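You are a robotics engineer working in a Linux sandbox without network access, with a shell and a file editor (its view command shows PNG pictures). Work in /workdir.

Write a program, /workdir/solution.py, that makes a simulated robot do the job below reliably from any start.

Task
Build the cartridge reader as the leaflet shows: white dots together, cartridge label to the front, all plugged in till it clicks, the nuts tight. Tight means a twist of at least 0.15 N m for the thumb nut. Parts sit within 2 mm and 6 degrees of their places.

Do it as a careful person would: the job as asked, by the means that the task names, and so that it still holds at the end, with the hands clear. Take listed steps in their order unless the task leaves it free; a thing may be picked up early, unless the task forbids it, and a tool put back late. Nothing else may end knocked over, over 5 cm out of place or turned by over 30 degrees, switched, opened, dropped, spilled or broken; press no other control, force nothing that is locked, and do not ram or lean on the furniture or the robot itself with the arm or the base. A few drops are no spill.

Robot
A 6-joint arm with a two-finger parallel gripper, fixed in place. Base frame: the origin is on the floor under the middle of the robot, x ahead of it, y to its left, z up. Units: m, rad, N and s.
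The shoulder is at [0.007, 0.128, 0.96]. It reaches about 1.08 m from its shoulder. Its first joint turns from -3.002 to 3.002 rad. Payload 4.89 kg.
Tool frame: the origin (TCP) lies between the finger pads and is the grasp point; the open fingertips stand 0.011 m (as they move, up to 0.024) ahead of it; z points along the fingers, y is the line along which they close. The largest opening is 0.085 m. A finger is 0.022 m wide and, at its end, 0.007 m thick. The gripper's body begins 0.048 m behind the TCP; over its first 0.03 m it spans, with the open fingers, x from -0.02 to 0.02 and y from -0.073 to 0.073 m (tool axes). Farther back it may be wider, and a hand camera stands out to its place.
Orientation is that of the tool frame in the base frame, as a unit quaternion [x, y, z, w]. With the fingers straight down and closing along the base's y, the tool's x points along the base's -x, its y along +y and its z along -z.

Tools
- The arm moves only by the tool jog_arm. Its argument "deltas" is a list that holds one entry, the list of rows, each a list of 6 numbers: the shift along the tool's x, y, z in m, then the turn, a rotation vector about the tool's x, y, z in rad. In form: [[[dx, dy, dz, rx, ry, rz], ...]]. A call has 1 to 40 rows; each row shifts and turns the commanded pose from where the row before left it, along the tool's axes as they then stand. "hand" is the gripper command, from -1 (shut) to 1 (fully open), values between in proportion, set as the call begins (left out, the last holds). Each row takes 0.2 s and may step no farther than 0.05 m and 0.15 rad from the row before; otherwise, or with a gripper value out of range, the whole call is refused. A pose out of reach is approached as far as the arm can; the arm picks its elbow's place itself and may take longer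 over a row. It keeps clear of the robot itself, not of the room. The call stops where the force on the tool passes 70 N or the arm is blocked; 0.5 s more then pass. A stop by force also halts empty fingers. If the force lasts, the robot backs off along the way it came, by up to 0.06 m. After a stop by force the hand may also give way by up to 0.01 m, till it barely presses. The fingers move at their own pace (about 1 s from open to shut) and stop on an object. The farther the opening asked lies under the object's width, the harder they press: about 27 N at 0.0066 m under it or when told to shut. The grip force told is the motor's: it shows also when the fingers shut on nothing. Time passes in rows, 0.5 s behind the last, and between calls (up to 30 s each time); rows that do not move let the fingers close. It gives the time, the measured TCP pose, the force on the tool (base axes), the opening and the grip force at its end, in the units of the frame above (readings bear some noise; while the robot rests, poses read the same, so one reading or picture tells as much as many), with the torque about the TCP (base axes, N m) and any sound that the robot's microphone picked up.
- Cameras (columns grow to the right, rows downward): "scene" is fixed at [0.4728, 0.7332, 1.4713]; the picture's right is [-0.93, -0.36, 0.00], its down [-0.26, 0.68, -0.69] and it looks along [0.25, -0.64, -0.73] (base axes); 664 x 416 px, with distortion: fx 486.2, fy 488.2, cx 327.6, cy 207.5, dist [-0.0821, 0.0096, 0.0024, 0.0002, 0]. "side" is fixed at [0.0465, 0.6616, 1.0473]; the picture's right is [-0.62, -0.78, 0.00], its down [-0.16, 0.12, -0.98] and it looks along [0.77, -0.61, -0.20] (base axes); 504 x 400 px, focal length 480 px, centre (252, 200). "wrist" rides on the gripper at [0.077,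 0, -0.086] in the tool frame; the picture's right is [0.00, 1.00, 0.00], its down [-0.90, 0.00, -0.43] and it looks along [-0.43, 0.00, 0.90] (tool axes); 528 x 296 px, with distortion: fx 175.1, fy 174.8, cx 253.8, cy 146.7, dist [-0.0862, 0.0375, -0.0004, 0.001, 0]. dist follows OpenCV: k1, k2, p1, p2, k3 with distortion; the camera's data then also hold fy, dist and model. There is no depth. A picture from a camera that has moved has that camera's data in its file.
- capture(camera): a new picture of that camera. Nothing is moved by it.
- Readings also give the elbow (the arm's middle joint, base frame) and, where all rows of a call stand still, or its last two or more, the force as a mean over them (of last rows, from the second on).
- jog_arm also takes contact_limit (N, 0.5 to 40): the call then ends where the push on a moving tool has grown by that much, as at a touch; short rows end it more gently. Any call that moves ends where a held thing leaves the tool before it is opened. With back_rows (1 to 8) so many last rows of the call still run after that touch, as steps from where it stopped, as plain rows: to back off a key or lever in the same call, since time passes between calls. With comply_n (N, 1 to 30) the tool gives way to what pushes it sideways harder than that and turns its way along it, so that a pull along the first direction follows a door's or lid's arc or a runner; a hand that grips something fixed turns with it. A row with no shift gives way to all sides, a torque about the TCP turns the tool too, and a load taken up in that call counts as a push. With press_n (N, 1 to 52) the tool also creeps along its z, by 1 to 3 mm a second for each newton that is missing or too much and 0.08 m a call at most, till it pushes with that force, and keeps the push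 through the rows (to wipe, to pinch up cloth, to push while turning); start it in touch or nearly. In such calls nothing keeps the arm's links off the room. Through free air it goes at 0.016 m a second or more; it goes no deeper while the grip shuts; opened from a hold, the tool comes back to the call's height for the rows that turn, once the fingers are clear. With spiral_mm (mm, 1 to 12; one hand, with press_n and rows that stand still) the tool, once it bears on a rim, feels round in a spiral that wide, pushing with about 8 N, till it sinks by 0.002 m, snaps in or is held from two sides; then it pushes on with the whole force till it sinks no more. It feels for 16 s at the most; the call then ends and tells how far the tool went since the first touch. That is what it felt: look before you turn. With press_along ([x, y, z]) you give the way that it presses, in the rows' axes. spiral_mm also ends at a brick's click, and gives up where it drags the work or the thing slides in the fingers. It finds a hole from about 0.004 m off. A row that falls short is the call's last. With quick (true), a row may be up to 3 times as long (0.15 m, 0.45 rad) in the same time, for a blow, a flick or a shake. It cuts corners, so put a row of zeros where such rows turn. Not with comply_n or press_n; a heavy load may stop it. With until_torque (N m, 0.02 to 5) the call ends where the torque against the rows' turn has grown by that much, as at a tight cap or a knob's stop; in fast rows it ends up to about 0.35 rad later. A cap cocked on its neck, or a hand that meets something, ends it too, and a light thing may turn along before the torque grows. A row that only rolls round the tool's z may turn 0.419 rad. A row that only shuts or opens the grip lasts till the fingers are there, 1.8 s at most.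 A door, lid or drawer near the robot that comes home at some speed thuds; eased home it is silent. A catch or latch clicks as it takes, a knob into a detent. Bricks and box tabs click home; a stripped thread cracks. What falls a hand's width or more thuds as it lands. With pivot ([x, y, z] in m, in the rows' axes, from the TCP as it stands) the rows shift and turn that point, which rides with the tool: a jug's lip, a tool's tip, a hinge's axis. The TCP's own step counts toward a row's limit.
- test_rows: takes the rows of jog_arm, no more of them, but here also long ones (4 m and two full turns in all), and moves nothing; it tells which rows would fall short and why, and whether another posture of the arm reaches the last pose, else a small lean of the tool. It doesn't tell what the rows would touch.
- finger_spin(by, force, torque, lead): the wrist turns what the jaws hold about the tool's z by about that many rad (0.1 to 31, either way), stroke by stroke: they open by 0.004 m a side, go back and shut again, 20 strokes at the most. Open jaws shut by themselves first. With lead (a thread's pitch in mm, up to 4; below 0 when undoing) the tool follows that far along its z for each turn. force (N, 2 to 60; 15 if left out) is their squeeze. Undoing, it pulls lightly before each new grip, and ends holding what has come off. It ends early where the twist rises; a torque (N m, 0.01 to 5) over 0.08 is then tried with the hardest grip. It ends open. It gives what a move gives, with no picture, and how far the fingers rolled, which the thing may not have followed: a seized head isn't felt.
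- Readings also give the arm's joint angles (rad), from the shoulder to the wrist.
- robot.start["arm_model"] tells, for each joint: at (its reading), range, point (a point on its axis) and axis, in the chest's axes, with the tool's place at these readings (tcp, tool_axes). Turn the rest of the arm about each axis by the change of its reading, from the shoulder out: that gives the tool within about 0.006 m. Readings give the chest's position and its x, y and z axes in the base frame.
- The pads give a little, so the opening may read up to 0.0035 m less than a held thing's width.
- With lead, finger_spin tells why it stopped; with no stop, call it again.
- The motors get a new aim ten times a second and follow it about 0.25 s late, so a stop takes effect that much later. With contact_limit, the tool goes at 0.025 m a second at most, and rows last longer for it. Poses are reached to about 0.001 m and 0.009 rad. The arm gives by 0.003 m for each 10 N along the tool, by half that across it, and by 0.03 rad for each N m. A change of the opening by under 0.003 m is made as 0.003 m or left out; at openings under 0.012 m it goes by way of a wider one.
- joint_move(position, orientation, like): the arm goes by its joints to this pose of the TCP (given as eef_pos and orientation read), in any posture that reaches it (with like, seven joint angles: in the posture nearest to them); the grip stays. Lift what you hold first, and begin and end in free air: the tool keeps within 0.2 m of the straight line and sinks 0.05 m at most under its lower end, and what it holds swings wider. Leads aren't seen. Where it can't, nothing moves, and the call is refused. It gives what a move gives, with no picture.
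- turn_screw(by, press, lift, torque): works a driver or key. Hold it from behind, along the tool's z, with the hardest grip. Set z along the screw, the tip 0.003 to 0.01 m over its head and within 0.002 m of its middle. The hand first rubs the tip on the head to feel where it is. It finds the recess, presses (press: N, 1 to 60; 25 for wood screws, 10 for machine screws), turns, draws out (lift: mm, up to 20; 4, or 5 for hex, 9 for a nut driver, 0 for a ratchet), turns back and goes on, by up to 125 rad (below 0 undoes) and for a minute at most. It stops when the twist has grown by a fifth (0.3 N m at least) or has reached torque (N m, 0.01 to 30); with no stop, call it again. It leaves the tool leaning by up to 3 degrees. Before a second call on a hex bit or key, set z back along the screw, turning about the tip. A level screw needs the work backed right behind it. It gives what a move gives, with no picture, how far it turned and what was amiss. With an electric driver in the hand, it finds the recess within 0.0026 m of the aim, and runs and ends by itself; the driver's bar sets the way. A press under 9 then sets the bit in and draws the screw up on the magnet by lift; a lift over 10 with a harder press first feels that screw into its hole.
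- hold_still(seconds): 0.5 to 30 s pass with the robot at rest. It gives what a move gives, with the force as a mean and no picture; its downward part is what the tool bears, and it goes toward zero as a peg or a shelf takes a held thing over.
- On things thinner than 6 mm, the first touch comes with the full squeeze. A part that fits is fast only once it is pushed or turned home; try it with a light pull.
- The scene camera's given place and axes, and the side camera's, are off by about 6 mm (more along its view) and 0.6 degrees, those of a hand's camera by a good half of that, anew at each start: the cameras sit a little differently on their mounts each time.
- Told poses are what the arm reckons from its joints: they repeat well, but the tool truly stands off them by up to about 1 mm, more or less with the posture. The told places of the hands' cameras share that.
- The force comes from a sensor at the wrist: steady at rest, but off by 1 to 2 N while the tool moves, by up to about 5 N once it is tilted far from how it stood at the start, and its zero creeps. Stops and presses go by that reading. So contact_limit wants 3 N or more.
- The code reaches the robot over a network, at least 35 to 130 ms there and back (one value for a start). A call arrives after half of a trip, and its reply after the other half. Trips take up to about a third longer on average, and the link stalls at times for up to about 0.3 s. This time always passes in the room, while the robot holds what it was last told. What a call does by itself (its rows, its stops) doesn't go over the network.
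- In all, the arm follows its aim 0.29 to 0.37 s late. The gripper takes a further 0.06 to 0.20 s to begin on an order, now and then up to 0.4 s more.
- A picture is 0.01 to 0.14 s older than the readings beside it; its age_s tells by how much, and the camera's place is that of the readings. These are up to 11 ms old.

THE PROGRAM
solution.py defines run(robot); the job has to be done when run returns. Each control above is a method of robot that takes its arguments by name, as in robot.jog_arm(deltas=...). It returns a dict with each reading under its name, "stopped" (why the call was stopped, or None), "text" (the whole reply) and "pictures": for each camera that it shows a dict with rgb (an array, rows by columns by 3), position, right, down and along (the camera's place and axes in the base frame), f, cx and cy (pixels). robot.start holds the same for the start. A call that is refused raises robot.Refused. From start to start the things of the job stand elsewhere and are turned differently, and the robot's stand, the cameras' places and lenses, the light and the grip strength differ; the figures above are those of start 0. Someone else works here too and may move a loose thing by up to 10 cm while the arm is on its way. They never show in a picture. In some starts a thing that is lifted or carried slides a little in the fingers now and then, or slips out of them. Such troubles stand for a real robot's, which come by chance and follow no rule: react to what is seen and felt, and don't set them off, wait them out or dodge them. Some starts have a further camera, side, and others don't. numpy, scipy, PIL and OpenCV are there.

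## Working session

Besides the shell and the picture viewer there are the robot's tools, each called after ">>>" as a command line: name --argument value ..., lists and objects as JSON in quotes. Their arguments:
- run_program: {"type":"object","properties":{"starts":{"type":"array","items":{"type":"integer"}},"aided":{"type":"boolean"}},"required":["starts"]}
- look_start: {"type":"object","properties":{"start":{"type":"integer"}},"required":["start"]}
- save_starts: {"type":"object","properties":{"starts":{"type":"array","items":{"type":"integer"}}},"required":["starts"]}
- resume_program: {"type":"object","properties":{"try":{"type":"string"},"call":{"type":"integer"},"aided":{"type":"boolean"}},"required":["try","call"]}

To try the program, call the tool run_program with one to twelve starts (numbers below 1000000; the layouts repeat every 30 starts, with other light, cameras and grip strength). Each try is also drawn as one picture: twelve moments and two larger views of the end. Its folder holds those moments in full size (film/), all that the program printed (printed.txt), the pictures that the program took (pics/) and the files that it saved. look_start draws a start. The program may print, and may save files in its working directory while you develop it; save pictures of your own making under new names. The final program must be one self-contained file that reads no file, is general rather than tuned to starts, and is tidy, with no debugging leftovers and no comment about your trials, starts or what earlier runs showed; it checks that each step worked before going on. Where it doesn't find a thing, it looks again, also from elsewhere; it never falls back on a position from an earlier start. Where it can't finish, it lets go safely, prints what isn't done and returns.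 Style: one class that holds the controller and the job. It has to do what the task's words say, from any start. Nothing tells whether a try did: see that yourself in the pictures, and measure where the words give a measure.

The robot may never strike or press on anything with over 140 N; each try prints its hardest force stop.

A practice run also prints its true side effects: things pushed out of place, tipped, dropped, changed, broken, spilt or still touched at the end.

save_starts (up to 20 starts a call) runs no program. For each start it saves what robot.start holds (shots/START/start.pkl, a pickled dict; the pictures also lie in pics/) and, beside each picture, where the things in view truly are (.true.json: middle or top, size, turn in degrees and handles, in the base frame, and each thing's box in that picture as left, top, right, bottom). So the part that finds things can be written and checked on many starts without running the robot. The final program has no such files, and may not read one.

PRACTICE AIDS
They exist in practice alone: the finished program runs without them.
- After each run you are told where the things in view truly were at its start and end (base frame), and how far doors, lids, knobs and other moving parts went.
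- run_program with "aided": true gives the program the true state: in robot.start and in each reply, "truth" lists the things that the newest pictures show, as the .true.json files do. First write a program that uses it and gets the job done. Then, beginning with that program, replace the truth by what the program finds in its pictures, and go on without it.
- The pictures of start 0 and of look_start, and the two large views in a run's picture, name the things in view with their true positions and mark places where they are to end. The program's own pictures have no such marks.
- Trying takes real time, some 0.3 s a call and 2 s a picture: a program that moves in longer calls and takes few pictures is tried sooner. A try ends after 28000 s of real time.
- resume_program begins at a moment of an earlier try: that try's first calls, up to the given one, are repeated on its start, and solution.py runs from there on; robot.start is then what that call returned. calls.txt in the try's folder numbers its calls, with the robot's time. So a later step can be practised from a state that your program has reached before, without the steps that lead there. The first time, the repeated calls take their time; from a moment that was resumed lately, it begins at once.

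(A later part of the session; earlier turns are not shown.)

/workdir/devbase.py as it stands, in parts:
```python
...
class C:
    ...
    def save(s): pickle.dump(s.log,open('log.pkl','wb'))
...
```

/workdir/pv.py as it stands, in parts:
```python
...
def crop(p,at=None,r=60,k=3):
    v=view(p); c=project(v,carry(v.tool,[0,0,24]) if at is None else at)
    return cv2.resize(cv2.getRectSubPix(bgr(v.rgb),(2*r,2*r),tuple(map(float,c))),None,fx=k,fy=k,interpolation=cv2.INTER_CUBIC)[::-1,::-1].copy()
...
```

>>> run_program --starts '[149,150,151,152,153,154]' --aided false

```text
start 149: the program ran to its end; ended at 1555 s after 659 calls; force stops 0; side effects: none; picture: runs/044_start149/film.png
truly, at the start (base frame, m): spacer middle [0.637, 0.117, 0.749], turned -137.0 degrees; spacer middle [0.584, 0.067, 0.749], turned -119.0 degrees; spacer middle [0.597, 0.229, 0.749], turned -174.0 degrees; spacer middle [0.644, 0.15, 0.749], turned -150.0 degrees; reader board middle [0.8, 0.351, 0.771], turned -90.0 degrees; clear cover middle [0.8, -0.079, 0.761], turned -90.0 degrees; memory chip middle [0.685, 0.286, 0.748], turned -90.0 degrees; memory chip middle [0.59, 0.14, 0.748], turned -130.0 degrees; controller module middle [0.604, 0.422, 0.751], turned -168.0 degrees; display module middle [0.581, 0.361, 0.748], turned 83.0 degrees; thumb nut middle [0.685, -0.004, 0.75], turned -90.0 degrees; thumb nut middle [0.685, -0.059, 0.75], turned -90.0 degrees; thumb nut middle [0.608, 0.002, 0.75], turned -124.0 degrees; thumb nut middle [0.625, -0.059, 0.75], turned -90.0 degrees; menu knob middle [0.73, -0.252, 0.747], turned -72.0 degrees; game cartridge middle [0.685, -0.126, 0.773], turned -90.0 degrees
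truly, at the end (base frame, m): spacer middle [0.788, 0.061, 0.759], turned -140.0 degrees; spacer middle [0.788, 0.211, 0.759], turned -120.0 degrees; spacer middle [0.685, 0.061, 0.759], turned 172.0 degrees; spacer middle [0.684, 0.211, 0.759], turned -164.0 degrees; reader board middle [0.737, 0.136, 0.784], turned -90.0 degrees; clear cover middle [0.737, 0.136, 0.782], turned -90.0 degrees; memory chip middle [0.709, 0.178, 0.77], turned -90.0 degrees; memory chip middle [0.745, 0.178, 0.77], turned -90.0 degrees; controller module middle [0.745, 0.126, 0.775], turned -90.0 degrees; display module middle [0.707, 0.126, 0.774], turned -90.0 degrees; thumb nut middle [0.788, 0.061, 0.796], turned -118.0 degrees; thumb nut middle [0.788, 0.211, 0.796], turned -102.0 degrees; thumb nut middle [0.684, 0.211, 0.796], turned -169.0 degrees; thumb nut middle [0.684, 0.061, 0.796], turned -131.0 degrees; menu knob middle [0.725, 0.086, 0.8], turned -74.0 degrees; game cartridge middle [0.777, 0.136, 0.798], turned -90.0 degrees
The cartridge reader is built.

start 150: the program ran to its end; ended at 1610 s after 708 calls; force stops 0; side effects: none; picture: runs/044_start150/film.png
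truly, at the start (base frame, m): spacer middle [0.648, 0.058, 0.749], turned 158.0 degrees; spacer middle [0.75, 0.329, 0.749], turned -7.0 degrees; spacer middle [0.64, 0.336, 0.749], turned -124.0 degrees; spacer middle [0.629, 0.142, 0.749], turned -65.0 degrees; reader board middle [0.875, 0.376, 0.771], turned 93.0 degrees; clear cover middle [0.85, -0.079, 0.761], turned -90.0 degrees; memory chip middle [0.745, 0.274, 0.748], turned -118.0 degrees; memory chip middle [0.63, 0.282, 0.748], turned 67.0 degrees; controller module middle [0.623, 0.393, 0.748], turned 81.0 degrees; display module middle [0.742, 0.37, 0.75], turned -172.0 degrees; thumb nut middle [0.745, -0.011, 0.75], turned -73.0 degrees; thumb nut middle [0.735, -0.059, 0.75], turned -90.0 degrees; thumb nut middle [0.675, -0.004, 0.75], turned -90.0 degrees; thumb nut middle [0.675, -0.059, 0.75], turned -90.0 degrees; menu knob middle [0.763, -0.192, 0.75], turned -162.0 degrees; game cartridge middle [0.735, -0.126, 0.773], turned -90.0 degrees
truly, at the end (base frame, m): spacer middle [0.839, 0.212, 0.759], turned -150.0 degrees; spacer middle [0.735, 0.211, 0.759], turned -7.0 degrees; spacer middle [0.839, 0.062, 0.759], turned -123.0 degrees; spacer middle [0.735, 0.062, 0.759], turned -66.0 degrees; reader board middle [0.787, 0.136, 0.784], turned -90.0 degrees; clear cover middle [0.787, 0.136, 0.782], turned -90.0 degrees; memory chip middle [0.795, 0.178, 0.77], turned -89.0 degrees; memory chip middle [0.759, 0.179, 0.77], turned -90.0 degrees; controller module middle [0.795, 0.126, 0.775], turned -90.0 degrees; display module middle [0.757, 0.126, 0.774], turned -90.0 degrees; thumb nut middle [0.734, 0.212, 0.796], turned -118.0 degrees; thumb nut middle [0.838, 0.061, 0.796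], turned -95.0 degrees; thumb nut middle [0.838, 0.211, 0.796], turned -120.0 degrees; thumb nut middle [0.734, 0.062, 0.796], turned -127.0 degrees; menu knob middle [0.775, 0.086, 0.8], turned -101.0 degrees; game cartridge middle [0.827, 0.136, 0.798], turned -90.0 degrees
Another try at the spacer: the grip missed it.
The cartridge reader is built.

start 151: the program ran to its end; ended at 1680 s after 730 calls; force stops 0; side effects: none; picture: runs/044_start151/film.png
truly, at the start (base frame, m): spacer middle [0.568, -0.116, 0.747], turned 132.0 degrees; spacer middle [0.621, 0.228, 0.749], turned 100.0 degrees; spacer middle [0.571, 0.107, 0.748], turned 92.0 degrees; spacer middle [0.567, 0.004, 0.745], turned 76.0 degrees; reader board middle [0.8, 0.251, 0.771], turned -90.0 degrees; clear cover middle [0.824, -0.192, 0.759], turned -172.0 degrees; memory chip middle [0.685, 0.186, 0.748], turned -90.0 degrees; memory chip middle [0.582, 0.185, 0.748], turned -162.0 degrees; controller module middle [0.569, 0.25, 0.75], turned 142.0 degrees; display module middle [0.664, 0.254, 0.75], turned 12.0 degrees; thumb nut middle [0.667, -0.121, 0.75], turned -161.0 degrees; thumb nut middle [0.685, -0.159, 0.75], turned -90.0 degrees; thumb nut middle [0.625, -0.104, 0.75], turned -90.0 degrees; thumb nut middle [0.637, -0.171, 0.75], turned 137.0 degrees; menu knob middle [0.651, -0.334, 0.747], turned -112.0 degrees; game cartridge middle [0.685, -0.226, 0.773], turned -90.0 degrees
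truly, at the end (base frame, m): spacer middle [0.788, 0.111, 0.759], turned 91.0 degrees; spacer middle [0.684, 0.111, 0.759], turned 96.0 degrees; spacer middle [0.788, -0.039, 0.759], turned 48.0 degrees; reader board middle [0.737, 0.036, 0.784], turned -90.0 degrees; clear cover middle [0.737, 0.036, 0.782], turned -90.0 degrees; memory chip middle [0.745, 0.078, 0.77], turned -90.0 degrees; memory chip middle [0.709, 0.078, 0.77], turned -90.0 degrees; controller module middle [0.745, 0.025, 0.774], turned -90.0 degrees; display module middle [0.707, 0.026, 0.774], turned -90.0 degrees; thumb nut middle [0.788, -0.039, 0.796], turned 166.0 degrees; thumb nut middle [0.788, 0.111, 0.796], turned -121.0 degrees; thumb nut middle [0.684, 0.111, 0.796], turned -126.0 degrees; thumb nut middle [0.684, -0.039, 0.796], turned 82.0 degrees; menu knob middle [0.725, -0.014, 0.8], turned -107.0 degrees; game cartridge middle [0.777, 0.036, 0.798], turned -90.0 degrees; reader base middle [0.736, 0.036, 0.772], turned -90.0 degrees
Another try at the cover: it slipped out of the fingers.
The cartridge reader is built.

start 152: the program ran to its end; ended at 1562 s after 655 calls; force stops 0; side effects: none; picture: runs/044_start152/film.png
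truly, at the start (base frame, m): spacer middle [0.574, 0.068, 0.749], turned -139.0 degrees; spacer middle [0.521, 0.0, 0.747], turned 109.0 degrees; spacer middle [0.542, 0.047, 0.749], turned 145.0 degrees; spacer middle [0.56, -0.017, 0.749], turned 76.0 degrees; reader board middle [0.762, 0.262, 0.768], turned -179.0 degrees; clear cover middle [0.777, -0.177, 0.761], turned 108.0 degrees; memory chip middle [0.635, 0.186, 0.748], turned -90.0 degrees; memory chip middle [0.53, 0.186, 0.748], turned -162.0 degrees; controller module middle [0.635, 0.261, 0.751], turned -90.0 degrees; display module middle [0.515, 0.33, 0.748], turned -46.0 degrees; thumb nut middle [0.635, -0.104, 0.75], turned -90.0 degrees; thumb nut middle [0.635, -0.159, 0.75], turned -90.0 degrees; thumb nut middle [0.58, -0.115, 0.75], turned 25.0 degrees; thumb nut middle [0.565, -0.172, 0.75], turned 130.0 degrees; menu knob middle [0.687, -0.322, 0.747], turned -117.0 degrees; game cartridge middle [0.635, -0.226, 0.773], turned -90.0 degrees
truly, at the end (base frame, m): spacer middle [0.634, 0.111, 0.759], turned -75.0 degrees; spacer middle [0.634, -0.039, 0.759], turned 92.0 degrees; spacer middle [0.738, -0.039, 0.759], turned 148.0 degrees; spacer middle [0.738, 0.111, 0.759], turned 74.0 degrees; reader board middle [0.686, 0.036, 0.784], turned -90.0 degrees; clear cover middle [0.686, 0.036, 0.782], turned -90.0 degrees; memory chip middle [0.694, 0.078, 0.77], turned -90.0 degrees; memory chip middle [0.658, 0.078, 0.77], turned -90.0 degrees; controller module middle [0.694, 0.025, 0.774], turned -90.0 degrees; display module middle [0.656, 0.025, 0.774], turned -90.0 degrees; thumb nut middle [0.633, 0.111, 0.796], turned -125.0 degrees; thumb nut middle [0.737, 0.111,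 0.796], turned -110.0 degrees; thumb nut middle [0.738, -0.039, 0.796], turned -10.0 degrees; thumb nut middle [0.634, -0.039, 0.796], turned 83.0 degrees; menu knob middle [0.674, -0.014, 0.8], turned -110.0 degrees; game cartridge middle [0.726, 0.036, 0.798], turned -90.0 degrees
The cartridge reader is built.

start 153: the program ran to its end; ended at 1600 s after 653 calls; force stops 0; side effects: none; picture: runs/044_start153/film.png
truly, at the start (base frame, m): spacer middle [0.52, 0.039, 0.749], turned -3.0 degrees; spacer middle [0.495, 0.15, 0.749], turned 140.0 degrees; spacer middle [0.584, -0.022, 0.749], turned -87.0 degrees; spacer middle [0.468, 0.216, 0.747], turned -170.0 degrees; reader board middle [0.714, 0.356, 0.771], turned 11.0 degrees; clear cover middle [0.7, -0.129, 0.761], turned -90.0 degrees; memory chip middle [0.608, 0.199, 0.748], turned -163.0 degrees; memory chip middle [0.467, -0.005, 0.747], turned 12.0 degrees; controller module middle [0.585, 0.311, 0.751], turned -90.0 degrees; display module middle [0.489, 0.342, 0.75], turned 102.0 degrees; thumb nut middle [0.585, -0.054, 0.75], turned -90.0 degrees; thumb nut middle [0.569, -0.116, 0.75], turned -47.0 degrees; thumb nut middle [0.525, -0.054, 0.75], turned -90.0 degrees; thumb nut middle [0.525, -0.109, 0.75], turned -90.0 degrees; menu knob middle [0.495, -0.168, 0.751], turned -164.0 degrees; game cartridge middle [0.585, -0.176, 0.773], turned -90.0 degrees
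truly, at the end (base frame, m): spacer middle [0.689, 0.011, 0.759], turned 30.0 degrees; spacer middle [0.688, 0.161, 0.759], turned 144.0 degrees; spacer middle [0.584, 0.161, 0.759], turned -43.0 degrees; spacer middle [0.585, 0.011, 0.759], turned -149.0 degrees; reader board middle [0.636, 0.086, 0.784], turned -90.0 degrees; clear cover middle [0.636, 0.086, 0.782], turned -90.0 degrees; memory chip middle [0.644, 0.128, 0.77], turned -90.0 degrees; memory chip middle [0.608, 0.128, 0.77], turned -90.0 degrees; controller module middle [0.644, 0.076, 0.774], turned -90.0 degrees; display module middle [0.606, 0.076, 0.774], turned -90.0 degrees; thumb nut middle [0.688, 0.011, 0.796], turned -124.0 degrees; thumb nut middle [0.584, 0.161, 0.796], turned -90.0 degrees; thumb nut middle [0.688, 0.161, 0.796], turned -130.0 degrees; thumb nut middle [0.584, 0.011, 0.796], turned -130.0 degrees; menu knob middle [0.625, 0.036, 0.8], turned -156.0 degrees; game cartridge middle [0.677, 0.086, 0.798], turned -90.0 degrees
The cartridge reader is built.

start 154: the program ran to its end; ended at 1594 s after 663 calls; force stops 0; side effects: none; picture: runs/044_start154/film.png
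truly, at the start (base frame, m): spacer middle [0.766, 0.299, 0.749], turned 34.0 degrees; spacer middle [0.768, -0.044, 0.749], turned 26.0 degrees; spacer middle [0.63, 0.171, 0.749], turned -118.0 degrees; spacer middle [0.617, 0.013, 0.745], turned -31.0 degrees; reader board middle [0.85, 0.301, 0.771], turned -90.0 degrees; clear cover middle [0.862, -0.103, 0.761], turned 92.0 degrees; memory chip middle [0.76, 0.215, 0.748], turned -71.0 degrees; memory chip middle [0.699, 0.231, 0.748], turned -11.0 degrees; controller module middle [0.735, 0.311, 0.751], turned -90.0 degrees; display module middle [0.615, 0.317, 0.749], turned -10.0 degrees; thumb nut middle [0.735, -0.054, 0.75], turned -90.0 degrees; thumb nut middle [0.735, -0.109, 0.75], turned -90.0 degrees; thumb nut middle [0.693, -0.043, 0.75], turned 115.0 degrees; thumb nut middle [0.675, -0.109, 0.75], turned -90.0 degrees; menu knob middle [0.642, -0.168, 0.751], turned 140.0 degrees; game cartridge middle [0.735, -0.176, 0.773], turned -90.0 degrees
truly, at the end (base frame, m): spacer middle [0.838, 0.161, 0.759], turned 35.0 degrees; spacer middle [0.838, 0.011, 0.759], turned -112.0 degrees; spacer middle [0.734, 0.011, 0.759], turned -39.0 degrees; reader board middle [0.786, 0.086, 0.784], turned -90.0 degrees; clear cover middle [0.786, 0.086, 0.782], turned -90.0 degrees; memory chip middle [0.794, 0.128, 0.77], turned -90.0 degrees; memory chip middle [0.758, 0.128, 0.77], turned -90.0 degrees; controller module middle [0.794, 0.076, 0.774], turned -90.0 degrees; display module middle [0.756, 0.076, 0.774], turned -90.0 degrees; thumb nut middle [0.837, 0.011, 0.796], turned -122.0 degrees; thumb nut middle [0.734, 0.161, 0.796], turned -104.0 degrees; thumb nut middle [0.838, 0.161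, 0.796], turned 72.0 degrees; thumb nut middle [0.733, 0.011, 0.796], turned -132.0 degrees; menu knob middle [0.774, 0.036, 0.8], turned 140.0 degrees; game cartridge middle [0.826, 0.086, 0.798], turned -90.0 degrees; reader base middle [0.786, 0.086, 0.772], turned -90.0 degrees
The cartridge reader is built.
```

```bash
cd /workdir && md5sum solution.py final_v12.py runs/044_start154/solution.py && 
echo "retries:"; cat runs/04[124]_*/printed.txt | grep "Another" | sed 's/.*: //' | sort | uniq -c
echo "tries with a slip:"; grep -l slipped runs/04[124]_*/printed.txt | wc -l
echo "built:"; grep -l "is built" runs/04[124]_*/printed.txt | wc -l
grep -h slipped runs/04[124]_*/printed.txt | sed 's/Another try at the //; s/:.*//' | sort | uniq -c
grep -n "open(\|truth\|import os\|pickle\|np.load" solution.py
python - <<'P'
from PIL import Image, ImageDraw
import glob
dirs=sorted(glob.glob('runs/042_*')+glob.glob('runs/044_*'))
W,H=260,220
m=Image.new('RGB',(W*6,H*3))
for i,d in enumerate(dirs):
    f=sorted(glob.glob(d+'/pics/*wrist*.png'),key=lambda x:int(x.split('/')[-1].split('_')[0]))
    im=Image.open(f[-2]).convert('RGB').crop((254-130,10,254+130,230))
    ImageDraw.Draw(im).text((4,4),d[-3:],fill='yellow')
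    m.paste(im,((i%6)*W,(i//6)*H))
m.save('v/end042.png')
P
```

```text
1867fb4f55a3c0694bc493954dc52db3  solution.py
1867fb4f55a3c0694bc493954dc52db3  final_v12.py
1867fb4f55a3c0694bc493954dc52db3  runs/044_start154/solution.py
retries:
     13 it slipped out of the fingers.
      1 it wouldn't go into its place.
      1 the fingers met something.
      6 the grip missed it.
tries with a slip:
9
built:
30
      2 chip
      2 controller
      2 cover
      2 display
      3 nut
      2 spacer
```

View /workdir/v/end042.png

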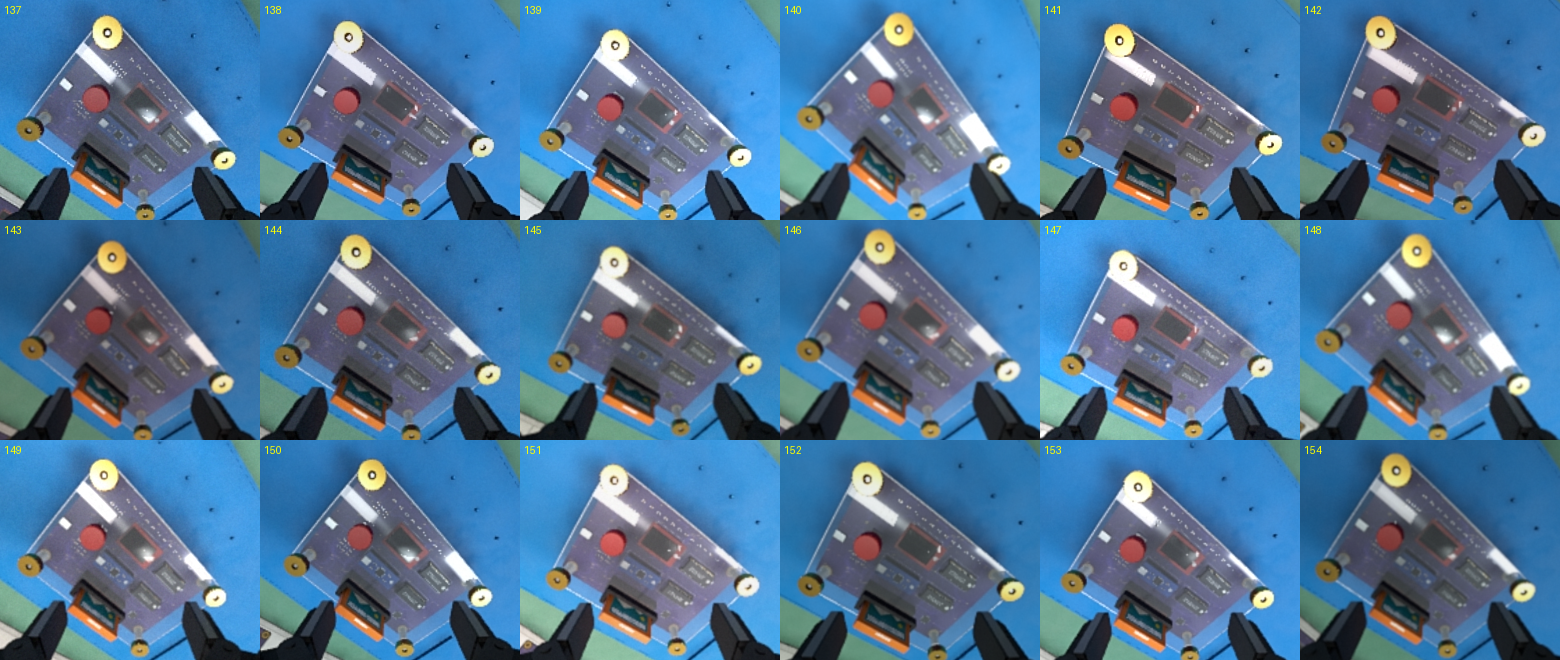

